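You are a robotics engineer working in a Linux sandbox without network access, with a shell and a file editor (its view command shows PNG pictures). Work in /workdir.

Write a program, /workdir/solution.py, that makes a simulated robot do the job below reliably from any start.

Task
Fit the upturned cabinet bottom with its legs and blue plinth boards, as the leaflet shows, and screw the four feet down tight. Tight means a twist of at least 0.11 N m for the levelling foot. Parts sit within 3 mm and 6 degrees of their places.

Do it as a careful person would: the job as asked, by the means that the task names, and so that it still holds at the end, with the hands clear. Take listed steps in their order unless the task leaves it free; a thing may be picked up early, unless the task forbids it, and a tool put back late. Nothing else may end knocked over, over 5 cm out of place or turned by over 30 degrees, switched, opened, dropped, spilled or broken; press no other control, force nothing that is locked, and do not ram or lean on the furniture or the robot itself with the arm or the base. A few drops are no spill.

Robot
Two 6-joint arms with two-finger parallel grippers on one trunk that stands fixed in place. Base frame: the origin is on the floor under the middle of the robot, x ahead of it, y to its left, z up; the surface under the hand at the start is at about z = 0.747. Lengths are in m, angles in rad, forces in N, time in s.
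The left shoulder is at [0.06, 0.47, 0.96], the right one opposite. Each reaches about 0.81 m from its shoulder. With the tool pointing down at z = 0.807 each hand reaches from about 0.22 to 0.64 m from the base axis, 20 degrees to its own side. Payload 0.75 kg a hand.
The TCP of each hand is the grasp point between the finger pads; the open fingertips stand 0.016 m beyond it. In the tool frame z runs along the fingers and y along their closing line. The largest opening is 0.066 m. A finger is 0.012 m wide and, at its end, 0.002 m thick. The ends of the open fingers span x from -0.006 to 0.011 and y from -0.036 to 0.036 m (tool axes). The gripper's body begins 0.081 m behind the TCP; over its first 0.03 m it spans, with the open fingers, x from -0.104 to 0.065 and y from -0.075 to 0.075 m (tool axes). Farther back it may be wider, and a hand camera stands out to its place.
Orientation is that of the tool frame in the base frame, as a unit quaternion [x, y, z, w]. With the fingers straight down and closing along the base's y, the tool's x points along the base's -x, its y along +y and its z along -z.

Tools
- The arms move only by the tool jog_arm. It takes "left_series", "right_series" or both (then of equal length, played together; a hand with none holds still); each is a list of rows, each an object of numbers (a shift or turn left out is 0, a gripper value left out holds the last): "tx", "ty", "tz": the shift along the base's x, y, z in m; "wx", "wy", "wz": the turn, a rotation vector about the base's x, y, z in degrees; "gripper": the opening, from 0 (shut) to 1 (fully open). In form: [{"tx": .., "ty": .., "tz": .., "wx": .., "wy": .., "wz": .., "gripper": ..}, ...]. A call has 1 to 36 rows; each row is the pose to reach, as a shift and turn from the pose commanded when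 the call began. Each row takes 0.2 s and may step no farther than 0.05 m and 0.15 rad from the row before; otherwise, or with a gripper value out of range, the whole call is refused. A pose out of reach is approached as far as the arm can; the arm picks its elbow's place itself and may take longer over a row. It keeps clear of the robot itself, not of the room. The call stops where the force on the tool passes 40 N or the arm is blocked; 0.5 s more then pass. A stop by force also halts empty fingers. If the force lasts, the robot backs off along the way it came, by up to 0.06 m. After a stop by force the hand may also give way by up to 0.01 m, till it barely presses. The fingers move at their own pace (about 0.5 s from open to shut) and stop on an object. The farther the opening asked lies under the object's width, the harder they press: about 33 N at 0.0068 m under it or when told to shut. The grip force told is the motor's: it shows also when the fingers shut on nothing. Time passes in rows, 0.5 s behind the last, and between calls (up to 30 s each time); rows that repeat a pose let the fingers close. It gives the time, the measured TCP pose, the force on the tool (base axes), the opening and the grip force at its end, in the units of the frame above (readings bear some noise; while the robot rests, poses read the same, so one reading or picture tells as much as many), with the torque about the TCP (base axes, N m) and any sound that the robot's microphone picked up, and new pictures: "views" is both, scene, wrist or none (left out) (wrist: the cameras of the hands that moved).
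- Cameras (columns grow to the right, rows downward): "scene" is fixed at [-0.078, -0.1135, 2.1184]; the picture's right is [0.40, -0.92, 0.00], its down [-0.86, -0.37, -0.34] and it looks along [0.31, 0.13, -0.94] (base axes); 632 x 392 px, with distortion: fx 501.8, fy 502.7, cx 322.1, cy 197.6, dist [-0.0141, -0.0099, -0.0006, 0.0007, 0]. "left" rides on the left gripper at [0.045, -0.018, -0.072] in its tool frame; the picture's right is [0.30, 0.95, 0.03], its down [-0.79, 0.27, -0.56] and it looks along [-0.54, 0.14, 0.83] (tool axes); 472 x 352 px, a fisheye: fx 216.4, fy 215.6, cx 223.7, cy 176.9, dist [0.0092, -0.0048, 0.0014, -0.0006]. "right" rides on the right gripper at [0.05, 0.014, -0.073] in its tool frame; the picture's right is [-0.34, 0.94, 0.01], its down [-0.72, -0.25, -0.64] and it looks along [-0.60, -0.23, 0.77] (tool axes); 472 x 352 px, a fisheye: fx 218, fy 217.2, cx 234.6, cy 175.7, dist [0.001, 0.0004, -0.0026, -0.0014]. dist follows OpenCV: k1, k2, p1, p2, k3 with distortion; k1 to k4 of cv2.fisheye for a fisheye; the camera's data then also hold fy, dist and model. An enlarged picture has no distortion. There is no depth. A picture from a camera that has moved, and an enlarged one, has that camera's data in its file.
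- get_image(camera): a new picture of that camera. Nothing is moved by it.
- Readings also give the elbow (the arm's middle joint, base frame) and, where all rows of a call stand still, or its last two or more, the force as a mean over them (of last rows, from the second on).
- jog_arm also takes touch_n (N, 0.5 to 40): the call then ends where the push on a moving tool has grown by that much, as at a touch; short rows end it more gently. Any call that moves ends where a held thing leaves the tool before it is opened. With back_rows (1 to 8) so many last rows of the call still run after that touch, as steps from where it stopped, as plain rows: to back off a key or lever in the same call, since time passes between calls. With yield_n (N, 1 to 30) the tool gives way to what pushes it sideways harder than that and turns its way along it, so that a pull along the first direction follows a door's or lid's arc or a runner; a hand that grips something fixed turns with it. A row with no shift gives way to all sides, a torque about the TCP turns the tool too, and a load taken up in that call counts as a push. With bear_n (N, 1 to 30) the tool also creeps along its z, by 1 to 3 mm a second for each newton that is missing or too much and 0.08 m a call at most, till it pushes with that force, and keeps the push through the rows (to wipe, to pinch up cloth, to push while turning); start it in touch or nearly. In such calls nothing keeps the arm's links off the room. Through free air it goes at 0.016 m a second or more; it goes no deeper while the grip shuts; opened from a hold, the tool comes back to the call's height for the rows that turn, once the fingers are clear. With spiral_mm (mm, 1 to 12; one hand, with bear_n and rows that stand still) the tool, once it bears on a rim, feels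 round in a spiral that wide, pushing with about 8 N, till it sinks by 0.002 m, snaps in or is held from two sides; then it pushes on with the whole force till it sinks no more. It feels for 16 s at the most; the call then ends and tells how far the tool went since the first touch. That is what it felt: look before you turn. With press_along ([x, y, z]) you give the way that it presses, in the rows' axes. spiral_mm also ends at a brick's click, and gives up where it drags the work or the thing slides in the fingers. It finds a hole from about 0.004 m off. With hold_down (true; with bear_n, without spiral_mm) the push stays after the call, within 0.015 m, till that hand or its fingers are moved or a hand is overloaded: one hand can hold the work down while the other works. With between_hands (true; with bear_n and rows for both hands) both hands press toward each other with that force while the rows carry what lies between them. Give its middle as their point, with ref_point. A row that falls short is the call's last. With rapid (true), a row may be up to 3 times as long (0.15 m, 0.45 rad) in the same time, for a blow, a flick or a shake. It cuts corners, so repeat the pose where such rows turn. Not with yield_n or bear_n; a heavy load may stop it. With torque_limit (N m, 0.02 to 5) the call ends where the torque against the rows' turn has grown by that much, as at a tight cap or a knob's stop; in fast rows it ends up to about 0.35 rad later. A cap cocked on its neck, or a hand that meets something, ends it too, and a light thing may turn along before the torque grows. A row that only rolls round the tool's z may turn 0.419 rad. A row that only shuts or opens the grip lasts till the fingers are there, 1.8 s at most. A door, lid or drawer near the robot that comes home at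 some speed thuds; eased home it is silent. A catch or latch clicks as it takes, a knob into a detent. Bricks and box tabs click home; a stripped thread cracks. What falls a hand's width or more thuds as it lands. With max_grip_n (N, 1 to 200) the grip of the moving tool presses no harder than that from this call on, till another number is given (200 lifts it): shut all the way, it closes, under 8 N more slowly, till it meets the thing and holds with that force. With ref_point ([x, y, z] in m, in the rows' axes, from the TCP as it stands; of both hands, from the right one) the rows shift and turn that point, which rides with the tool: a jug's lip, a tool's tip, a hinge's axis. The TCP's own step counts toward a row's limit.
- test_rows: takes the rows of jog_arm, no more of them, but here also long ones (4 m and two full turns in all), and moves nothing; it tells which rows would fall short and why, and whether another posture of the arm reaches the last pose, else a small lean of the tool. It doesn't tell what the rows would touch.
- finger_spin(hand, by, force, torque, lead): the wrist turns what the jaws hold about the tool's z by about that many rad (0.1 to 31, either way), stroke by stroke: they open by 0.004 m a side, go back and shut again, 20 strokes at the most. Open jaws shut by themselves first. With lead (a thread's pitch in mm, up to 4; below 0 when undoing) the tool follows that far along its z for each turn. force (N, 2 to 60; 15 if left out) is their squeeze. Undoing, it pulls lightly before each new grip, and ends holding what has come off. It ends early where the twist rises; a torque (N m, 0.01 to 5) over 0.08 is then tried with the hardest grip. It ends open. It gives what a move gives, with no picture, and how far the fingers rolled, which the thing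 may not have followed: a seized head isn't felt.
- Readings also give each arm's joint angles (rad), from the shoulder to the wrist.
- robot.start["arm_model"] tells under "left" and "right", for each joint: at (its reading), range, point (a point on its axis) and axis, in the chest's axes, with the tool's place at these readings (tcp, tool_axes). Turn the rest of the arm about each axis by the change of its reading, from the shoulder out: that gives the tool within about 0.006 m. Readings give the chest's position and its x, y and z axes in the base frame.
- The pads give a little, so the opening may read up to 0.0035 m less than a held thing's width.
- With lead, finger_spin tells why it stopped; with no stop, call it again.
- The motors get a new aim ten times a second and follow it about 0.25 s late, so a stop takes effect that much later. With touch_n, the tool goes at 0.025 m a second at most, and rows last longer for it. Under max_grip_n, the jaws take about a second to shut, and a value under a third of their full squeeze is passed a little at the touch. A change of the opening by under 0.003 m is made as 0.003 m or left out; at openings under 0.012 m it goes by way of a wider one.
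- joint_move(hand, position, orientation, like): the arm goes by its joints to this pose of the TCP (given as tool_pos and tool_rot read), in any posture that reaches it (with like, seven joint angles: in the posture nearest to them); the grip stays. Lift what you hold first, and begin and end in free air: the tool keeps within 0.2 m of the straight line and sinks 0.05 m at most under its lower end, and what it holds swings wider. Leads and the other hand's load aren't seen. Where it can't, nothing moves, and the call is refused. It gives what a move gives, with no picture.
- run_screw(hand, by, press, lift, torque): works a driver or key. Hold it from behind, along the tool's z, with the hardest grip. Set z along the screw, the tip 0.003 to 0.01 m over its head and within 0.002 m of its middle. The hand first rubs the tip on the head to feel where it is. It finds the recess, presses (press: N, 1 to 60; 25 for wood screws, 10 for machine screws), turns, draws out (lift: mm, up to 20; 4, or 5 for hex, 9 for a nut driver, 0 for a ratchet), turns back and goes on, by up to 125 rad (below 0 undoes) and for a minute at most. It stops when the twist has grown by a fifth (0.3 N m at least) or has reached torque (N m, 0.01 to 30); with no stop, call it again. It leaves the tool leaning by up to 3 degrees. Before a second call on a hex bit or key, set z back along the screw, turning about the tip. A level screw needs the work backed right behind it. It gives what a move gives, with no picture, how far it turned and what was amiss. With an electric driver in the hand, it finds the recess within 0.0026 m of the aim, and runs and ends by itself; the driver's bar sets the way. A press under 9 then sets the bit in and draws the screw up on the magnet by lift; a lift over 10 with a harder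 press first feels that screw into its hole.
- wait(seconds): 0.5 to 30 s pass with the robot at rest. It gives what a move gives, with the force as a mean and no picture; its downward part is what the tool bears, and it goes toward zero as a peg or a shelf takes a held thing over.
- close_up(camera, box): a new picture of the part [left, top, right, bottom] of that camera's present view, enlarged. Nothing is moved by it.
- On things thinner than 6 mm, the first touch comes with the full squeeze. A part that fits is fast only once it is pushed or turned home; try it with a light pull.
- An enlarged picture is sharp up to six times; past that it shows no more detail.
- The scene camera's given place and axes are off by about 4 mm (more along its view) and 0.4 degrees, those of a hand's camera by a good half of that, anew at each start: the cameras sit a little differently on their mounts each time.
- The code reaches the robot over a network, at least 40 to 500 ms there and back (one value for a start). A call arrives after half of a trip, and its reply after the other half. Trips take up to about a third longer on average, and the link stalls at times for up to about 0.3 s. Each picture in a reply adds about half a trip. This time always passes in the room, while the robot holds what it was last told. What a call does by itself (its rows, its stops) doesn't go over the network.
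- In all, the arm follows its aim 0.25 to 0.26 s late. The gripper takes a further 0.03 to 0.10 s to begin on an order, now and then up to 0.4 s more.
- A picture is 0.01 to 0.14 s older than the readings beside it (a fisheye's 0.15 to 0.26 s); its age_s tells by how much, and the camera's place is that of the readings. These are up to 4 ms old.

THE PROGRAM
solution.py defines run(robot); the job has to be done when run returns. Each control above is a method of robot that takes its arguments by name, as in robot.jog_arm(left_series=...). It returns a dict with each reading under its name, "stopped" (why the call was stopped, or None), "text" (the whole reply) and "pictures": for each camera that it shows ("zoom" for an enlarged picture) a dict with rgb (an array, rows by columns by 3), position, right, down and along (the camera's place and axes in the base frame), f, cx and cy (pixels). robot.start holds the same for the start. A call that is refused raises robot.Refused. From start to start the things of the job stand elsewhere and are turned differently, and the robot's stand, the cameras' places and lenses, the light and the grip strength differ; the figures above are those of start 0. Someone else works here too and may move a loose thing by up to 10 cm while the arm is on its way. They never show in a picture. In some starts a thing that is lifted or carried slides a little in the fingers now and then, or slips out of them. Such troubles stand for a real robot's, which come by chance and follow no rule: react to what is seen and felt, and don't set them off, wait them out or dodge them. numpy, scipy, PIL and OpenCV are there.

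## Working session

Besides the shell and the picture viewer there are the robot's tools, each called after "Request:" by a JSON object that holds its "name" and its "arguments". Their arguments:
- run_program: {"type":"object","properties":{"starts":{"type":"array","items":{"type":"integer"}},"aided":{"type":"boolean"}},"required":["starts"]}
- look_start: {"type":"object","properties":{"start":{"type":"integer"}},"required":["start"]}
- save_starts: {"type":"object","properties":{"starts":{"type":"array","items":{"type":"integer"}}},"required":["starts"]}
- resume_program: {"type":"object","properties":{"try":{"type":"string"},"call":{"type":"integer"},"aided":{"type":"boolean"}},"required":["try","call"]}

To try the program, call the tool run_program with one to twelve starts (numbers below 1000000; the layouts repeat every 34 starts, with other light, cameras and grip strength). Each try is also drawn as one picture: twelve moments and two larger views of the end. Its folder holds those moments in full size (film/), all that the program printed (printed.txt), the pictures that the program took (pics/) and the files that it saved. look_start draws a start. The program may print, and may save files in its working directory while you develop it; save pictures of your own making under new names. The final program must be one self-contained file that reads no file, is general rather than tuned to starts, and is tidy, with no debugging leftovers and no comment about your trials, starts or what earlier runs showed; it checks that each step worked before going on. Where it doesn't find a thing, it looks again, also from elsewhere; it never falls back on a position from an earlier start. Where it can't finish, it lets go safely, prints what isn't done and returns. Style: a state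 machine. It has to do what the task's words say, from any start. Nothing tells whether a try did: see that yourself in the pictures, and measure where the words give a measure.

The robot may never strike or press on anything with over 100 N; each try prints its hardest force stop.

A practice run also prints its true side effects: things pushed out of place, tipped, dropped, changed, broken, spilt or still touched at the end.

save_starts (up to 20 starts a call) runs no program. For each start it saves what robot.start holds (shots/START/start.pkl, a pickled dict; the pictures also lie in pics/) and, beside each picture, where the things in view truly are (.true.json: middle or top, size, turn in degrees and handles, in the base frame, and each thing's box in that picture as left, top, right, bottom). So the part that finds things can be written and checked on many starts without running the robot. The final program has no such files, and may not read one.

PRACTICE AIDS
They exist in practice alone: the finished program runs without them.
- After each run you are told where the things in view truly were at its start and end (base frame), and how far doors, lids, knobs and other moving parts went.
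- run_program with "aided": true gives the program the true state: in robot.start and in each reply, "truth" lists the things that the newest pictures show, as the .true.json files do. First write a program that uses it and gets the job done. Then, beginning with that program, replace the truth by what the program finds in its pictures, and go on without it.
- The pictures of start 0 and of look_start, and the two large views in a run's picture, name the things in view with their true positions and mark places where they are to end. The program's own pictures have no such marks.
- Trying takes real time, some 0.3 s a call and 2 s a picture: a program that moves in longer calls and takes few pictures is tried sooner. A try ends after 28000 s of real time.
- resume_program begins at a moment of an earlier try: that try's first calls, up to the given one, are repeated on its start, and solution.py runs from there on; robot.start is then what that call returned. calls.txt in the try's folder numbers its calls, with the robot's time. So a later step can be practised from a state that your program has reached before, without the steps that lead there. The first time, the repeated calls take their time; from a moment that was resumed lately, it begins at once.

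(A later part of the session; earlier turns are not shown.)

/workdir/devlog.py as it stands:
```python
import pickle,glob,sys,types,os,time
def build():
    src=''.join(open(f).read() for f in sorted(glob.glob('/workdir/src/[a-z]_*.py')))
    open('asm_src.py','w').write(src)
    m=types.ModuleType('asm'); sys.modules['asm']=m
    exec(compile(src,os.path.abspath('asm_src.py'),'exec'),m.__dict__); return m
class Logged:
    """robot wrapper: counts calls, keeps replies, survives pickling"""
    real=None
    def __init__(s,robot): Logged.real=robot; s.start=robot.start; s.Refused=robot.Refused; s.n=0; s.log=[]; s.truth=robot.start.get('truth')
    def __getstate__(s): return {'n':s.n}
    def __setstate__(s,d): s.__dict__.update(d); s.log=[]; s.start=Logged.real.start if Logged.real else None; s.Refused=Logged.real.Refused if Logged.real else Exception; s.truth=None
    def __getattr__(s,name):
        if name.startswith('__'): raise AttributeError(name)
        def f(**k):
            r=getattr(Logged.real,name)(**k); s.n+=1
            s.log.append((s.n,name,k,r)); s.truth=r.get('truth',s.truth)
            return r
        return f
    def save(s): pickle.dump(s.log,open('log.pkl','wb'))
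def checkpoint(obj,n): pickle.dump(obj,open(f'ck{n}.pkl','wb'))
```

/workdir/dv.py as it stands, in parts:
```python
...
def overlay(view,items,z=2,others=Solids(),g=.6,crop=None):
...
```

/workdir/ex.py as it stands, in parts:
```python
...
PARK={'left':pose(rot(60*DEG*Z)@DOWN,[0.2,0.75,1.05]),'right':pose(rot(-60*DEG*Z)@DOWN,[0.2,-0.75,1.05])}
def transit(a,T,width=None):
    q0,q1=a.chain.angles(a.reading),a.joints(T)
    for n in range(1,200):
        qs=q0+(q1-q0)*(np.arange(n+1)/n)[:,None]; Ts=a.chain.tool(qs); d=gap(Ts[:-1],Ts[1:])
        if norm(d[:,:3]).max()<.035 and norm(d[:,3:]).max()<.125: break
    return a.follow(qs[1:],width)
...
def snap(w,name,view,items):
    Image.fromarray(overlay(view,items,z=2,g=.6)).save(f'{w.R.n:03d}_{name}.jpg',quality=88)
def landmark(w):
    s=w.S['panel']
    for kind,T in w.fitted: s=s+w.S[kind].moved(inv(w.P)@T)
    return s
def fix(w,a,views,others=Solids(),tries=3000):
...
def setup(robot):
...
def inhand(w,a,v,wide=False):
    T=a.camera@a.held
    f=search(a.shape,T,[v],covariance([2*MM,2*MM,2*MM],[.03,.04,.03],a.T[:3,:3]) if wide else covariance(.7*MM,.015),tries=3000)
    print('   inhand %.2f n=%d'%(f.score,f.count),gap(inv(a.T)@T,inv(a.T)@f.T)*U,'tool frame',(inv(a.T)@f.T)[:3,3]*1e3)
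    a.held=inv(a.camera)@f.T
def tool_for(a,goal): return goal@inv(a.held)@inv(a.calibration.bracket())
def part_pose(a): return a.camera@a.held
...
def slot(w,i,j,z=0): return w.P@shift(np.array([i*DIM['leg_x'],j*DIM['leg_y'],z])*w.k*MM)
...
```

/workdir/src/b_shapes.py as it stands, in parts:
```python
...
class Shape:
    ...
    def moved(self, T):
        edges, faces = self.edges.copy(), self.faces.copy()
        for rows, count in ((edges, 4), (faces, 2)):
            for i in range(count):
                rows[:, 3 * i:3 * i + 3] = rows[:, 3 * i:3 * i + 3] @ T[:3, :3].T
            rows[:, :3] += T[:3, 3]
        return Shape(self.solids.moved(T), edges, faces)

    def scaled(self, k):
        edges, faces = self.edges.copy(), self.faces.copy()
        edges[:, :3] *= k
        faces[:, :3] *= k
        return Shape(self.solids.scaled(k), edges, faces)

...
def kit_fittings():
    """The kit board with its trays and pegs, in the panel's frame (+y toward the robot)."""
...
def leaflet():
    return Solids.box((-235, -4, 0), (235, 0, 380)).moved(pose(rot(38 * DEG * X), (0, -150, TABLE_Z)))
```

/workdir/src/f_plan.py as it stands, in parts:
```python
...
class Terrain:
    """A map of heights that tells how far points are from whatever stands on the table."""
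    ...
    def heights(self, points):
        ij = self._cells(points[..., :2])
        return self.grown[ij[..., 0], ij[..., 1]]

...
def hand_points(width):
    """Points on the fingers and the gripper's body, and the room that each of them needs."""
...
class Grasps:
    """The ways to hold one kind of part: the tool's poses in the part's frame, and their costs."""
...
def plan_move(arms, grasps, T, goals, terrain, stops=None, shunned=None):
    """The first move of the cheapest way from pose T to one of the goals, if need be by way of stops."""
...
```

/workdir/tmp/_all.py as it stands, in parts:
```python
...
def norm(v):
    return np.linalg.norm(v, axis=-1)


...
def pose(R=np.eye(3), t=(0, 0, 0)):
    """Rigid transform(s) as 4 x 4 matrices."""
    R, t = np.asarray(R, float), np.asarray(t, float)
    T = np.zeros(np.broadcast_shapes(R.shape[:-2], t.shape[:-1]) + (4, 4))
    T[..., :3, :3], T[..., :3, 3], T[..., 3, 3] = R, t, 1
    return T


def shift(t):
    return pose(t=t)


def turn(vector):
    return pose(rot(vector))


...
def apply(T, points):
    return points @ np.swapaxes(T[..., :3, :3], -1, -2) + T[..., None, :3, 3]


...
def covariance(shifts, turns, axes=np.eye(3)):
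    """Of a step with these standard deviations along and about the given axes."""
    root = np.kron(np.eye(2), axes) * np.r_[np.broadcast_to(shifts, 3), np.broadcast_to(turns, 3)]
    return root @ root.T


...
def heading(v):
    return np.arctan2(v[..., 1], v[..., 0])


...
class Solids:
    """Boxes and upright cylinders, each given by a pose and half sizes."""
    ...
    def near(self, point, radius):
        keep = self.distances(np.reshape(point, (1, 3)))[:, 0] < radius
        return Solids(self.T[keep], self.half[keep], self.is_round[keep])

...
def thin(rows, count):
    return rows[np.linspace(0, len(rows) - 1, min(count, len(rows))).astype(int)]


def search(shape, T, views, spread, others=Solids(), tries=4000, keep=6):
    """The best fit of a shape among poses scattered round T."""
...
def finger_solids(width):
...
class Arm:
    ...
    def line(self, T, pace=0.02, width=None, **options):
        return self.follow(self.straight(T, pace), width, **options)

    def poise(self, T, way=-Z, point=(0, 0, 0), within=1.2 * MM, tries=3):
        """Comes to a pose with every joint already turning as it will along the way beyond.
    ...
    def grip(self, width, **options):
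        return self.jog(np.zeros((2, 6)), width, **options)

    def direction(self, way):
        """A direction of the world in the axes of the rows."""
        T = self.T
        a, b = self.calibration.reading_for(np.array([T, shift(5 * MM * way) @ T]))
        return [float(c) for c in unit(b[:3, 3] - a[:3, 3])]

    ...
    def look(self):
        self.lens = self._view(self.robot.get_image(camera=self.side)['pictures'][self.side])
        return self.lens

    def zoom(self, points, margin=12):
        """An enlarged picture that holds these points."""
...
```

```bash
cd /workdir; cat >> src/f_plan.py <<'E'


def resting_places(kind, shape, P, k, terrain, lying):
    """Free places on the kit board where a part can be put down, and the cost of using each."""
    flat = [(np.eye(3), 0.0 if kind != 'socket' else 3.0)]
    if lying and kind in ('leg', 'foot'):
        flat.append((rot(np.pi / 2 * X), 1.0))
    yaws = np.arange(0, 360, 30) * DEG
    spots = [(x, y) for x in range(-360, 361, 16) for y in (-120, -60, -20, 0, 20, 60, 114, 145, 176)]
    points = thin(shape.points, 120)
    poses, costs = [], []
    for (R, cost), level in itertools.product(flat, (0, MAT_Z)):
        turned = shape.points @ R.T
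        low = turned[:, 2].min()
        sole = thin(shape.points[turned[:, 2] < low + 2.5 * MM], 16)
        centre = (turned.min(0) + turned.max(0)) / 2 * [1, 1, 0] + low * Z
        local = pose(t=np.c_[spots, np.full(len(spots), level)] * k * MM)[:, None] @ turn(np.outer(yaws, Z))
        T = (P @ local @ pose(R, -centre)).reshape(-1, 4, 4)
        ground = (T @ np.r_[sole[0], 1])[:, 2, None]
        body = apply(T, points)
        free = (terrain.heights(body)[..., 4] < np.maximum(body[..., 2] - 4 * MM, ground + 3 * MM)).all(1)
        borne = (terrain.heights(apply(T, sole * 1.3))[..., 0] > ground - 3 * MM).all(1)
        poses.append(T[free & borne])
        costs.append(np.full(len(poses[-1]), cost))
    if kind == 'socket':
        T = np.array([P @ pose(rot(yaw * Z), np.array([x, 145, -4]) * k * MM)
                      for x in range(-120, 121, 15) for yaw in (0, np.pi)])
        free = (terrain.heights(apply(T, points))[..., 4] < T[:, 2, 3, None] + 3 * MM).all(1)
        poses.append(T[free])
        costs.append(np.zeros(free.sum()))
    poses, costs = np.concatenate(poses), np.concatenate(costs)
    index = np.argsort(norm(poses[:, :2, 3] - [0.33, 0]) + np.random.default_rng(0).uniform(0, 0.25, len(poses))
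                       + 0.02 * costs)[:160]
    return poses[index], costs[index] + 3.0
E
cat >> ex.py <<'E'
def solids_of(w,skip=None):
    s=(kit_fittings()+leaflet()).scaled(w.k*MM).moved(w.P)
    for kind,T in w.fitted+[p for p in w.parts if p is not skip]: s=s+w.S[kind].solids.moved(T)
    return s
def terrain(w,skip=None): return Terrain(solids_of(w,skip),w.P[2,3]+TABLE_Z*MM)
def loose(w,skip=None):
    s=Solids()
    for p in w.parts:
        if p is not skip: s=s+w.S[p[0]].solids.moved(p[1])
    return s
def carry(w,a,T,width=None):
    low=np.r_[hand_points(.05)[0],apply(inv(a.T)@part_pose(a),a.shape.points) if getattr(a,'held',None) is not None else np.zeros((0,3))]
    z=w.P[2,3]+.115
    up=lambda T:shift(max(0,z-apply(T,low)[:,2].min())*Z)@T
    if norm(up(a.T)-a.T).max()>.003: a.line(up(a.T),.02)
    transit(a,up(T),width)
def pick(w,a,part,G,g):
    kind,T=part; sh=w.S[kind]; a.held=None
    carry(w,a,T@G,g.opening); a.line(shift(.05*Z)@T@G)
    v=a.zoom(apply(T,sh.points),45)
    f=search(sh,T,[v],covariance([6*MM,6*MM,6*MM],[.02,.02,.06]),solids_of(w,part).near(T[:3,3],.15))
    print('  seen %.2f'%f.score,gap(T,f.T)*U); snap(w,'see',v,[(sh,f.T)])
    T=part[1]=f.T
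    print('  poise',a.poise(shift(.028*Z)@T@G,within=1.5*MM)*1e3)
    r=a.line(T@G,.008); print('  at',gap(T@G,a.T)*U,r['stopped'])
    a.grip(0); print('  width %.1f of %.1f'%(a.width*1e3,g.width*1e3),gap(T@G,a.T)*U)
    a.held=inv(a.camera)@T; a.shape=sh
    r=a.line(shift(.035*Z)@a.T,.008); assert not r['stopped'],r['stopped']
def aim(w,a,goal,point,wide=False):
    p=at(inv(a.T)@part_pose(a),point)
    print('  poise %.1f'%(1e3*a.poise(tool_for(a,goal),point=p)),gap(goal,part_pose(a))*U,'call',w.R.n)
def see(w,a,goal,wide=False,name='aim'):
    l=a.look(); v=a.zoom(np.r_[apply(goal,a.shape.points),apply(part_pose(a),a.shape.points)],40)
    inhand(w,a,v,wide); fix(w,a,[l,v],a.shape.solids.moved(part_pose(a))+loose(w))
    v.fingers=v.fingers+a.shape.solids.moved(part_pose(a)); im=overlay(v,[(landmark(w),w.P,(0,255,0))]); v.fingers=finger_solids(a.width).moved(a.T)
    im2=overlay(v,[(a.shape,part_pose(a))]); im0=overlay(v,[]); ch=(im2!=im0).any(2); im[ch]=im2[ch]; Image.fromarray(im).save(f'{w.R.n:03d}_{name}.jpg',quality=88)
    print('   part-goal',gap(goal,part_pose(a))*U)
def fetch(w,kind,goals,depth,tip=(0,0,0)):
    g=Grasps(kind,w.S[kind],w.k)
    while True:
        t0=time.time(); opts=[]
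        for p in w.parts:
            if p[0]==kind:
                te=terrain(w,p); m=plan_move(list(w.arms.values()),g,p[1],goals,te)
                if m.cost>3: m=plan_move(list(w.arms.values()),g,p[1],goals,te,resting_places(kind,w.S[kind],w.P,w.k,te,p[1][2,2]<.5))
                opts.append((m,p))
        m,part=min(opts,key=lambda o:o[0].cost); a=m.arm; goal=m.goal
        print(kind,a.side,'cost %.1f'%m.cost,'final',m.final,'lean %.0f'%(np.arccos(min(1,-(goal@m.grasp)[2,2]))/DEG),part[1][:3,3],at(inv(w.P),goal[:3,3])*1e3,'call',w.R.n,'%.1fs'%(time.time()-t0))
        assert m.cost<50
        for b in w.arms.values():
            if b is not a and norm(b.T[:3,3]-PARK[b.side][:3,3])>.1: b.held=None; carry(w,b,PARK[b.side]); 
        pick(w,a,part,m.grasp,g)
        carry(w,a,tool_for(a,goal))
        if m.final: break
        a.line(tool_for(a,shift(.03*Z)@goal)); w.parts=[p for p in w.parts if p is not part]; see(w,a,goal,True); w.parts.append(part)
        aim(w,a,shift(.006*Z)@goal,(0,0,0)); press(w,a,goal,rows=8,bear_n=2); part[1]=part_pose(a)
        a.grip(g.opening); a.held=None; a.line(shift(.04*Z)@a.T,.008)
    w.parts=[p for p in w.parts if p is not part]
    a.line(tool_for(a,shift((depth+.02)*Z)@goal)); see(w,a,goal,True)
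    aim(w,a,shift((depth+.008)*Z)@goal,tip); see(w,a,goal)
    aim(w,a,shift((depth+.003)*Z)@goal,tip)
    return a,goal,g
def release(w,a,kind,goal,open_):
    a.grip(open_); a.held=None; r=a.line(shift(.04*Z)@a.T,.008); assert not r['stopped']
    l=a.look(); v=a.zoom(apply(goal,w.S[kind].points),60); fix(w,a,[l,v],w.S[kind].solids.moved(goal)+loose(w)); f=search(w.S[kind],goal,[v],covariance(2*MM,.03),solids_of(w).near(goal[:3,3],.15))
    print('  after %.2f'%f.score,gap(goal,f.T)*U); snap(w,'done',v,[(w.S[kind],f.T)]); w.fitted.append((kind,goal))
    devlog.checkpoint(w,w.R.n); print('CHECKPOINT',w.R.n)
    assert f.score>.4 and norm(gap(goal,f.T)[:3])<.004
def variants(T,n): return np.array([T@turn(i*2*np.pi/n*Z) for i in range(n)])
def tail(r): return ' | '.join(l for l in r['text'].split('\n') if not l.startswith(('left_','right_','chest','truth','clock')) and 'joints allow' not in l)[:300]
def press(w,a,goal,rows=3,**k):
    r=a.jog(np.zeros((rows,6)),press_along=a.direction(-Z),**k)
    print('  press',k,'->',gap(goal,part_pose(a))*U,a.force,tail(r)); return r
def insert(w,a,goal,depth,force=20):
    for i in range(3):
        press(w,a,goal,bear_n=force,spiral_mm=4)
        see(w,a,goal,name='in')
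        e=gap(goal,part_pose(a))
        if e[2]<.003: break
        if e[2]>depth-.003:
            a.line(shift(.006*Z)@a.T,.004); aim(w,a,shift((depth+.003)*Z)@goal,(0,0,0))
E
cat > solution.py <<'E'
import sys; sys.path.insert(0,'/workdir')
from ex import *
def run(robot):
    w=setup(robot)
    try:
        for p in w.parts:
            if p[0]=='long' : print(p[1][:3,3],heading(p[1][:3,0])/DEG)
        for i,j in ((-1,-1),(1,-1),(-1,1),(1,1)):
            a,goal,g=fetch(w,'socket',variants(slot(w,i,j),2),.0105)
            insert(w,a,goal,.0105)
            release(w,a,'socket',goal,g.width+.009)
        for i,j in ((-1,-1),(1,-1),(-1,1),(1,1)):
            a,goal,g=fetch(w,'leg',variants(slot(w,i,j,3),4),.022*w.k)
            insert(w,a,goal,.022*w.k)
            release(w,a,'leg',goal,g.width+.009)
    except Exception: traceback.print_exc(file=sys.stdout)
    w.R.save()
E
```

```text
(no output)
```

Request:
{"name": "run_program", "arguments": {"starts": [25], "aided": true}}

```text
start 25: the program ran to its end; ended at 469 s after 204 calls; force stops 0; side effects: none; picture: runs/011_start25/film.png
truly, at the start (base frame, m): leg socket middle [0.286, 0.158, 0.786], turned -44.0 degrees; square leg middle [0.258, -0.139, 0.803], turned 179.0 degrees; leg socket middle [0.269, 0.07, 0.786], turned 76.0 degrees; square leg middle [0.319, -0.144, 0.803], turned 85.0 degrees; leg socket middle [0.263, 0.011, 0.786], turned 85.0 degrees; square leg middle [0.489, -0.202, 0.801], turned -38.0 degrees; leg socket middle [0.256, -0.061, 0.786], turned 85.0 degrees; square leg middle [0.512, -0.051, 0.801], turned 18.0 degrees; long plinth board middle [0.388, 0.222, 0.801], turned 175.0 degrees; short plinth board middle [0.278, -0.27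, 0.801], turned 175.0 degrees; long plinth board middle [0.406, 0.309, 0.801], turned -10.0 degrees; short plinth board middle [0.428, -0.284, 0.801], turned 175.0 degrees; levelling foot middle [0.252, -0.205, 0.785], turned -155.0 degrees; levelling foot middle [0.313, -0.21, 0.785], turned -98.0 degrees; levelling foot middle [0.47, -0.348, 0.77], turned -4.0 degrees; levelling foot middle [0.434, -0.221, 0.785], turned -51.0 degrees
truly, at the end (base frame, m): leg socket middle [0.436, 0.103, 0.79], turned -96.0 degrees; square leg middle [0.437, 0.103, 0.819], turned -6.0 degrees; leg socket middle [0.367, 0.11, 0.79], turned 84.0 degrees; square leg middle [0.332, -0.024, 0.823], turned 84.0 degrees; leg socket middle [0.422, -0.035, 0.79], turned 84.0 degrees; square leg middle [0.422, -0.035, 0.819], turned -6.0 degrees; leg socket middle [0.345, -0.026, 0.798], turned 84.0 degrees; square leg middle [0.508, -0.049, 0.801], turned 18.0 degrees; long plinth board middle [0.386, 0.225, 0.801], turned 174.0 degrees; short plinth board middle [0.272, -0.267, 0.801], turned 174.0 degrees; long plinth board middle [0.405, 0.312, 0.801], turned -10.0 degrees; short plinth board middle [0.421, -0.282, 0.801], turned 174.0 degrees; levelling foot middle [0.246, -0.201, 0.785], turned -156.0 degrees; levelling foot middle [0.307, -0.207, 0.785], turned -99.0 degrees; levelling foot middle [0.47, -0.348, 0.77], turned -4.0 degrees; levelling foot middle [0.428, -0.219, 0.785], turned -52.0 degrees
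03  0.2  -0.31] call 167
   inhand 0.84 n=87 [-0.02  0.    0.08 -0.    0.04 -0.02] tool frame [-8.15  0.91 57.64]
   fix 0.64 n=780 [ 0.95 -0.31  0.27 -0.09 -0.07  0.25]
   part-goal [ 0.17  0.51 28.68  0.1   0.18 -0.08]
  poise 1.2 [ 1.19 -0.33  0.82 -0.08 -0.11 -0.31] call 172
  press {'bear_n': 20, 'spiral_mm': 4} -> [-1.03  1.53  1.33 -0.28 -0.94  0.3 ] [ 5.9 -7.6  3.7] the left tool went since the first touch: [-0.0026, 0.0017, -0.0208] | stopped in row 3 (left hand): it sank and bears again, or is held from two sides; the commanded pose is now the measured one
   inhand 0.66 n=86 [-0.01 -0.02 -0.04  0.12  0.03 -0.09] tool frame [-8.15  0.94 57.43]
   fix 0.59 n=660 [ 1.13 -0.94  0.06 -0.2  -0.18  0.14]
   part-goal [ 0.01  0.47  1.52 -0.46 -1.08  0.51]
   fix 0.66 n=934 [ 0.53 -0.19 -0.19  0.03  0.04  0.1 ]
  after 0.68 [-0.45  0.33  0.45 -0.35 -0.22  0.1 ]
CHECKPOINT 179
leg right cost 0.0 final True lean 0 [ 0.32 -0.14  0.77] [-69.86  35.54   2.79] call 179 0.2s
  seen 0.88 [  0.52  -3.92 -11.08  -0.2   -0.25  -0.06]
  poise 1.1433271972459673
  at [-0.03 -1.26 -0.72 -0.25 -0.07  0.2 ] None
  width 23.0 of 24.0 [-0.83 -1.05 -1.68 -0.39  0.1   0.53]
   inhand 0.80 n=141 [-0.66  1.33 -0.79 -2.24 -0.11  0.13] tool frame [ 1.85  0.55 54.85]
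   fix 0.66 n=1410 [ 3.25 -1.58 -0.46 -0.18 -0.35  0.24]
   part-goal [ 3.18 -0.7  43.51  0.23  1.76  0.16]
  poise 0.7 [ 0.58 -0.35 -0.7  -0.15 -0.01 -0.43] call 194
   inhand 0.83 n=142 [ 0.1   0.12 -0.01 -0.13  0.03 -0.1 ] tool frame [ 2.15  0.49 54.89]
   fix 0.65 n=1371 [ 1.09 -0.55 -0.49 -0.07 -0.02 -0.02]
   part-goal [ 1.73 -1.23 27.36 -0.27 -0.01 -0.37]
  poise 0.5 [ 0.3   0.39 -0.13  0.23 -0.   -0.01] call 197
  press {'bear_n': 20, 'spiral_mm': 4} -> [-1.85  2.84  0.94  0.24 -0.99 -2.35] [7.4 4.  8.7] the right tool went since the first touch: [-0.0014, 0.0012, -0.0001]
   inhand 0.60 n=141 [ 0.08 -0.27 -0.11  0.4   0.21 -0.23] tool frame [ 2.24  0.22 55.05]
   fix 0.63 n=1074 [ 0.54 -1.56 -0.98 -0.18  0.07 -0.01]
   part-goal [-0.44  0.86  0.27 -0.31 -1.41 -2.32]
   fix 0.60 n=1469 [-0.08 -0.24 -0.09  0.03  0.09  0.19]
  after 0.12 [-1.08  0.04 -0.83  0.07 -0.52 -0.12]
CHECKPOINT 204
Traceback (most recent call last):
  File "solution.py", line 15, in run
    release(w,a,'leg',goal,g.width+.009)
    ~~~~~~~^^^^^^^^^^^^^^^^^^^^^^^^^^^^^
  File "/workdir/ex.py", line 191, in release
    assert f.score>.4 and norm(gap(goal,f.T)[:3])<.004
           ^^^^^^^^^^^^^^^^^^^^^^^^^^^^^^^^^^^^^^^^^^^
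AssertionError
```

```bash
cd /workdir; grep -v "^   \(fix\|inhand\)" runs/011*/printed.txt | cut -c1-250
```

```text
panel 0.9622841373945467 0.9314857582755967 [0.4  0.03 0.77] [ 0.01  0.02 84.66]
left [ 9.46 -8.11  2.02 -9.26 -6.65  1.02  3.12 -1.48 -3.34  0.28  0.11 -0.15  1.35  0.66  0.28 -3.14  1.89 -0.29 -0.22 -0.47  0.63 -0.63  0.98  1.25]
right [-26.04  -5.06   2.96  55.29  25.84 -53.22   3.67  -6.47  -3.82   2.89   1.04   2.21   0.02   2.4    0.37  -1.72   0.75  -1.68  -0.14   0.29  -0.21   0.17   0.18   0.89]
[0.39 0.24 0.77] 175.0
[0.4  0.29 0.77] -9.999999999999998
socket right cost 0.0 final True lean 0 [0.26 0.01 0.78] [-69.86 -35.54   0.  ] call 18 0.4s
  seen 0.85 [  3.29  -3.03 -10.02  -0.04  -0.07   0.2 ]
  poise 0.1146984812445728
  at [-1.81 -0.13  0.52 -0.02  0.3   0.41] None
  width 30.2 of 31.3 [-1.51  0.17  0.42 -0.01  0.3   0.58]
   part-goal [ 1.94  0.72 34.09  0.95 -0.71 -0.06]
  poise 1.1 [-0.95  0.54 -0.21  0.02 -0.31 -0.57] call 32
   part-goal [-0.53  0.41 18.22  0.08 -0.35 -0.59]
  poise 1.1 [ 0.22  1.07  2.61  0.26 -0.19  0.37] call 37
  press {'bear_n': 20, 'spiral_mm': 4} -> [-1.41  1.04  1.43  0.58 -0.48 -0.42] [5.8 5.5 3. ] the right tool went since the first touch: [-0.0022, -0.0011, -0.0094] | stopped in row 3 (right hand): it sank and bears again, or is held from two sides; 
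   part-goal [-0.72  0.58  1.63  0.47 -0.59 -0.3 ]
  after 0.79 [-0.39  0.51  0.78 -0.17 -0.2   0.03]
CHECKPOINT 44
socket left cost 0.0 final True lean 0 [0.29 0.16 0.78] [ 69.86 -35.54   0.  ] call 44 0.2s
  seen 0.80 [ 4.11 -4.34 -9.97 -0.27 -0.27 -0.82]
  poise 0.5921918395997472
  at [ 0.98  0.87  0.42 -0.16 -0.26  0.13] None
  width 30.2 of 31.3 [ 0.67  1.27 -0.08  0.18 -0.03  0.13]
   part-goal [ 4.01 -0.78 32.57  0.7   0.25  0.  ]
  poise 0.3 [ 0.22  0.19 -0.65  0.03 -0.13 -0.03] call 61
   part-goal [ 0.21  0.29 17.67  0.24  0.02  0.14]
  poise 1.0 [ 1.02  0.    1.19  0.17 -0.16 -0.17] call 64
  press {'bear_n': 20, 'spiral_mm': 4} -> [ 1.3  -1.01  0.58  0.21  0.49  0.39] [ 6.3 -5.9 11.4] the left tool went since the first touch: [0.001, -0.0004, -0.0005]
   part-goal [ 0.15 -0.39  0.64  0.51  0.54  0.4 ]
  after 0.78 [ 0.33 -0.23  0.27  0.16  0.25  0.06]
CHECKPOINT 71
socket right cost 0.0 final True lean 0 [ 0.26 -0.06  0.78] [-69.86  35.54  -0.  ] call 71 0.2s
  seen 0.87 [  5.43  -3.07 -10.    -0.13   0.09   0.07]
  poise 0.6462696722176661
  at [-0.54  0.21  1.75  0.12 -0.14  0.18] None
  width 30.2 of 31.3 [-0.53  0.11  1.25  0.13 -0.14  0.42]
   part-goal [ 0.25 -0.72 29.94  0.74 -0.44  0.43]
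  poise 0.6 [-0.28  0.52 -0.73  0.21 -0.15 -0.42] call 86
   part-goal [ 0.02  0.29 17.    0.31 -0.19 -0.42]
  poise 0.5 [-0.29 -0.37 -0.14 -0.12 -0.11  0.37] call 89
  press {'bear_n': 20, 'spiral_mm': 4} -> [-1.63  1.3   1.28 -1.15 -0.8   0.  ] [ 4.1 -7.8  9.5] the right tool went since the first touch: [-0.0016, 0.0005, -0.0002]
   part-goal [-0.51  0.63  0.65 -1.2  -0.69 -0.03]
  after 0.83 [-1.97  0.87  0.36 -0.5  -0.4  -0.63]
CHECKPOINT 96
socket left cost 0.0 final True lean 0 [0.27 0.07 0.78] [69.86 35.54 -0.  ] call 96 0.1s
  seen 0.81 [ 0.68 -1.83 -9.9  -0.41  0.05 -0.89]
  poise 0.653390032704076
  at [ 0.88  0.33  0.29  0.27 -0.2   0.04] None
  width 30.2 of 31.3 [ 1.18  0.43 -0.01  0.27 -0.2   0.36]
   part-goal [ 5.62 -2.45 31.5   0.73 -0.43  1.21]
  poise 1.8 [-1.81 -0.25 -0.83  0.09  0.13 -0.27] call 114
   part-goal [-1.46 -0.37 17.38  0.18  0.15 -0.18]
  poise 0.9 [ 0.88  0.28 -0.17  0.07 -0.06  0.08] call 117
  press {'bear_n': 20, 'spiral_mm': 4} -> [-0.41  0.36 -0.45 -0.22 -0.36 -0.43] [-0.3 -0.8  3. ] the left tool went since the first touch: [-0.0021, 0.0008, -0.0099] | stopped in row 3 (left hand): it sank and bears again, or is held from two sides; 
   part-goal [-0.11 -0.02  0.13  0.05 -0.25 -0.22]
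  after 0.78 [ 0.04  0.51  0.49  0.35 -0.79 -0.26]
CHECKPOINT 124
leg right cost 0.0 final True lean 0 [ 0.49 -0.2   0.77] [-69.86 -35.54   2.79] call 124 0.4s
  seen 0.77 [-1.76 -5.07 -9.7  -0.08 -0.26  0.52]
  poise 1.4483418490632045
  at [-1.09 -1.21 -1.82 -0.56  0.04  0.4 ] None
  width 23.0 of 24.0 [-0.55 -0.3  -2.2  -0.29  0.02  0.76]
   part-goal [ 5.7   0.35 41.6  -0.2  -0.42  1.08]
  poise 0.2 [ 0.14  0.16  2.59  0.26  0.03 -0.27] call 140
   part-goal [ 1.86 -0.67 30.49  0.03 -0.13 -0.28]
  poise 0.6 [ 0.58 -0.05  2.08  0.13  0.06 -0.18] call 143
  press {'bear_n': 20, 'spiral_mm': 4} -> [-3.69  1.52  1.45  1.35 -0.55 -0.42] [2.1 3.3 3.7] the right tool went since the first touch: [-0.0038, 0.0, -0.0207] | stopped in row 3 (right hand): it sank and bears again, or is held from two sides; the 
   part-goal [-0.91  1.16  1.05  0.77 -1.02 -0.37]
  after 0.82 [-1.23  0.26 -0.05 -0.47 -0.54 -0.12]
CHECKPOINT 150
leg left cost 1.2 final True lean 15 [ 0.26 -0.14  0.77] [ 69.86 -35.54   2.79] call 150 1.9s
  seen 0.70 [ -1.26   0.2  -11.39  -0.11  -0.09  -1.5 ]
  poise 1.1245687929159556
  at [ 0.6  -0.15  2.19  0.11 -0.23  0.01] None
  width 23.0 of 24.0 [ 0.5  -0.36  2.11 -0.05 -0.09 -0.17]
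   part-goal [ 4.35 -0.45 39.6   1.54 -0.51  0.22]
  poise 0.9 [-0.36  0.84  0.06  0.03  0.2  -0.31] call 167
   part-goal [ 0.17  0.51 28.68  0.1   0.18 -0.08]
  poise 1.2 [ 1.19 -0.33  0.82 -0.08 -0.11 -0.31] call 172
  press {'bear_n': 20, 'spiral_mm': 4} -> [-1.03  1.53  1.33 -0.28 -0.94  0.3 ] [ 5.9 -7.6  3.7] the left tool went since the first touch: [-0.0026, 0.0017, -0.0208] | stopped in row 3 (left hand): it sank and bears again, or is held from two sides; 
   part-goal [ 0.01  0.47  1.52 -0.46 -1.08  0.51]
  after 0.68 [-0.45  0.33  0.45 -0.35 -0.22  0.1 ]
CHECKPOINT 179
leg right cost 0.0 final True lean 0 [ 0.32 -0.14  0.77] [-69.86  35.54   2.79] call 179 0.2s
  seen 0.88 [  0.52  -3.92 -11.08  -0.2   -0.25  -0.06]
  poise 1.1433271972459673
  at [-0.03 -1.26 -0.72 -0.25 -0.07  0.2 ] None
  width 23.0 of 24.0 [-0.83 -1.05 -1.68 -0.39  0.1   0.53]
   part-goal [ 3.18 -0.7  43.51  0.23  1.76  0.16]
  poise 0.7 [ 0.58 -0.35 -0.7  -0.15 -0.01 -0.43] call 194
   part-goal [ 1.73 -1.23 27.36 -0.27 -0.01 -0.37]
  poise 0.5 [ 0.3   0.39 -0.13  0.23 -0.   -0.01] call 197
  press {'bear_n': 20, 'spiral_mm': 4} -> [-1.85  2.84  0.94  0.24 -0.99 -2.35] [7.4 4.  8.7] the right tool went since the first touch: [-0.0014, 0.0012, -0.0001]
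   part-goal [-0.44  0.86  0.27 -0.31 -1.41 -2.32]
  after 0.12 [-1.08  0.04 -0.83  0.07 -0.52 -0.12]
CHECKPOINT 204
Traceback (most recent call last):
  File "solution.py", line 15, in run
    release(w,a,'leg',goal,g.width+.009)
    ~~~~~~~^^^^^^^^^^^^^^^^^^^^^^^^^^^^^
  File "/workdir/ex.py", line 191, in release
    assert f.score>.4 and norm(gap(goal,f.T)[:3])<.004
           ^^^^^^^^^^^^^^^^^^^^^^^^^^^^^^^^^^^^^^^^^^^
AssertionError
```

```bash
cd /workdir && ls -la . src tmp runs | head -120 && wc -l src/*.py *.py
```

```text
.:
total 88
drwxr-xr-x  9 agent agent  4096 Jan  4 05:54 .
drwxr-xr-x 22 root  root   4096 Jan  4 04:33 ..
drwxr-xr-x  2 agent agent  4096 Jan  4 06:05 __pycache__
-rw-r--r--  1 agent agent  2670 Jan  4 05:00 camlib.py
-rw-r--r--  1 agent agent  1741 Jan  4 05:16 devarm.py
-rw-r--r--  1 agent agent  1580 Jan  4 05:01 devlib.py
-rw-r--r--  1 agent agent  1171 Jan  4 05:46 devlog.py
-rw-r--r--  1 agent agent  1516 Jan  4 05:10 dv.py
-rw-r--r--  1 agent agent 12320 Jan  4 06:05 ex.py
-rw-r--r--  1 agent agent  1003 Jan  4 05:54 lg.py
drwxr-xr-x  2 agent agent  4096 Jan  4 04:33 pics
drwxr-xr-x 15 agent agent  4096 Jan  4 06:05 runs
-rw-r--r--  1 agent agent   580 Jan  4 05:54 sh.py
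drwxr-xr-x 42 agent agent  4096 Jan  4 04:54 shots
-rw-r--r--  1 agent agent   689 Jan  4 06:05 solution.py
drwxr-xr-x  2 agent agent  4096 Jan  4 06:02 src
drwxr-xr-x  3 agent agent  4096 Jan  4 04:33 start0
drwxr-xr-x  2 agent agent  4096 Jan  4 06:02 tmp
-rw-r--r--  1 agent agent   256 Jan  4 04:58 tr.py

runs:
total 60
drwxr-xr-x 15 agent agent 4096 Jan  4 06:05 .
drwxr-xr-x  9 agent agent 4096 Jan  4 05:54 ..
drwxr-xr-x  3 agent agent 4096 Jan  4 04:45 002_start1
drwxr-xr-x  4 agent agent 4096 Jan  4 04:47 003_start6
drwxr-xr-x  4 agent agent 4096 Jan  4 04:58 005_start6
drwxr-xr-x  4 agent agent 4096 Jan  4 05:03 006_start6
drwxr-xr-x  4 agent agent 4096 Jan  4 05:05 007_start17
drwxr-xr-x  4 agent agent 4096 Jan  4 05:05 007_start20
drwxr-xr-x  4 agent agent 4096 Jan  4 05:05 007_start30
drwxr-xr-x  4 agent agent 4096 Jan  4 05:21 008_start15
drwxr-xr-x  4 agent agent 4096 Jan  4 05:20 008_start25
drwxr-xr-x  4 agent agent 4096 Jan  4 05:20 008_start8
drwxr-xr-x  4 agent agent 4096 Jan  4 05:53 009_start8
drwxr-xr-x  4 agent agent 4096 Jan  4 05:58 010_start8
drwxr-xr-x  4 agent agent 4096 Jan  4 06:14 011_start25

src:
total 68
drwxr-xr-x 2 agent agent  4096 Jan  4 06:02 .
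drwxr-xr-x 9 agent agent  4096 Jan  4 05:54 ..
-rw-r--r-- 1 agent agent  5195 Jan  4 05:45 a_geom.py
-rw-r--r-- 1 agent agent  8973 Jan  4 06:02 b_shapes.py
-rw-r--r-- 1 agent agent 10343 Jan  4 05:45 c_vision.py
-rw-r--r-- 1 agent agent  5664 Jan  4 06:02 d_kin.py
-rw-r--r-- 1 agent agent  6993 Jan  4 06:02 e_arm.py
-rw-r--r-- 1 agent agent  9242 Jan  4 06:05 f_plan.py

tmp:
total 31108
drwxr-xr-x 2 agent agent     4096 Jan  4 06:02 .
drwxr-xr-x 9 agent agent     4096 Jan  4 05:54 ..
-rw-r--r-- 1 agent agent    44472 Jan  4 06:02 _all.py
-rw-r--r-- 1 agent agent    35432 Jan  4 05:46 asm_src.py
-rw-r--r-- 1 agent agent    51897 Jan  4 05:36 cal15.pkl
-rw-r--r-- 1 agent agent    55636 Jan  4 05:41 cal15b.pkl
-rw-r--r-- 1 agent agent    51898 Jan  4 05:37 cal25.pkl
-rw-r--r-- 1 agent agent    55416 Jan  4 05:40 cal25b.pkl
-rw-r--r-- 1 agent agent    51899 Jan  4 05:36 cal8.pkl
-rw-r--r-- 1 agent agent    55416 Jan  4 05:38 cal8b.pkl
-rw-r--r-- 1 agent agent     1919 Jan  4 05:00 e1.py
-rw-r--r-- 1 agent agent     2357 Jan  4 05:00 e2.py
-rw-r--r-- 1 agent agent     1948 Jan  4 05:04 e3.py
-rw-r--r-- 1 agent agent      416 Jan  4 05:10 f1.py
-rw-r--r-- 1 agent agent     1742 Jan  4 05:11 f2.py
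-rw-r--r-- 1 agent agent     3133 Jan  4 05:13 f3.py
-rw-r--r-- 1 agent agent      791 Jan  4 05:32 g1.py
-rw-r--r-- 1 agent agent  3712955 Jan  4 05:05 g17.png
-rw-r--r-- 1 agent agent      633 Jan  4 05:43 g2.py
-rw-r--r-- 1 agent agent  2784478 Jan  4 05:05 g20.png
-rw-r--r-- 1 agent agent     1521 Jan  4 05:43 g3.py
-rw-r--r-- 1 agent agent  3759608 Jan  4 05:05 g30.png
-rw-r--r-- 1 agent agent   466339 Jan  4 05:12 inst.pkl
-rw-r--r-- 1 agent agent     1078 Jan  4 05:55 j1.py
-rw-r--r-- 1 agent agent      987 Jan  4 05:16 k1.py
-rw-r--r-- 1 agent agent      974 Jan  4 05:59 k2.py
-rw-r--r-- 1 agent agent  3353107 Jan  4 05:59 m.png
-rw-r--r-- 1 agent agent     2480 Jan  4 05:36 p1.py
-rw-r--r-- 1 agent agent     1207 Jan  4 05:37 p2.py
-rw-r--r-- 1 agent agent     1059 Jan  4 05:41 p2b.py
-rw-r--r-- 1 agent agent      441 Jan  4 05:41 p3.py
-rw-r--r-- 1 agent agent     2061 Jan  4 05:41 p4.py
-rw-r--r-- 1 agent agent     1867 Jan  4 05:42 p5.py
-rw-r--r-- 1 agent agent     1032 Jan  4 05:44 p6.py
-rw-r--r-- 1 agent agent      532 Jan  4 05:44 p7.py
-rw-r--r-- 1 agent agent     1570 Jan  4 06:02 pl1.py
-rw-r--r-- 1 agent agent 14534817 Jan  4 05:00 pnp.pkl
-rw-r--r-- 1 agent agent  1467136 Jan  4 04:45 s0.png
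-rw-r--r-- 1 agent agent  1246206 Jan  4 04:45 s1.png
-rw-r--r-- 1 agent agent      507 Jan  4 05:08 shape0.py
-rw-r--r-- 1 agent agent      246 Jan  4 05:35 v1.py
  167 src/a_geom.py
  187 src/b_shapes.py
  217 src/c_vision.py
  123 src/d_kin.py
  156 src/e_arm.py
  171 src/f_plan.py
   53 camlib.py
   35 devarm.py
   30 devlib.py
   21 devlog.py
   27 dv.py
  204 ex.py
   12 lg.py
    8 sh.py
   17 solution.py
    7 tr.py
 1435 total
```

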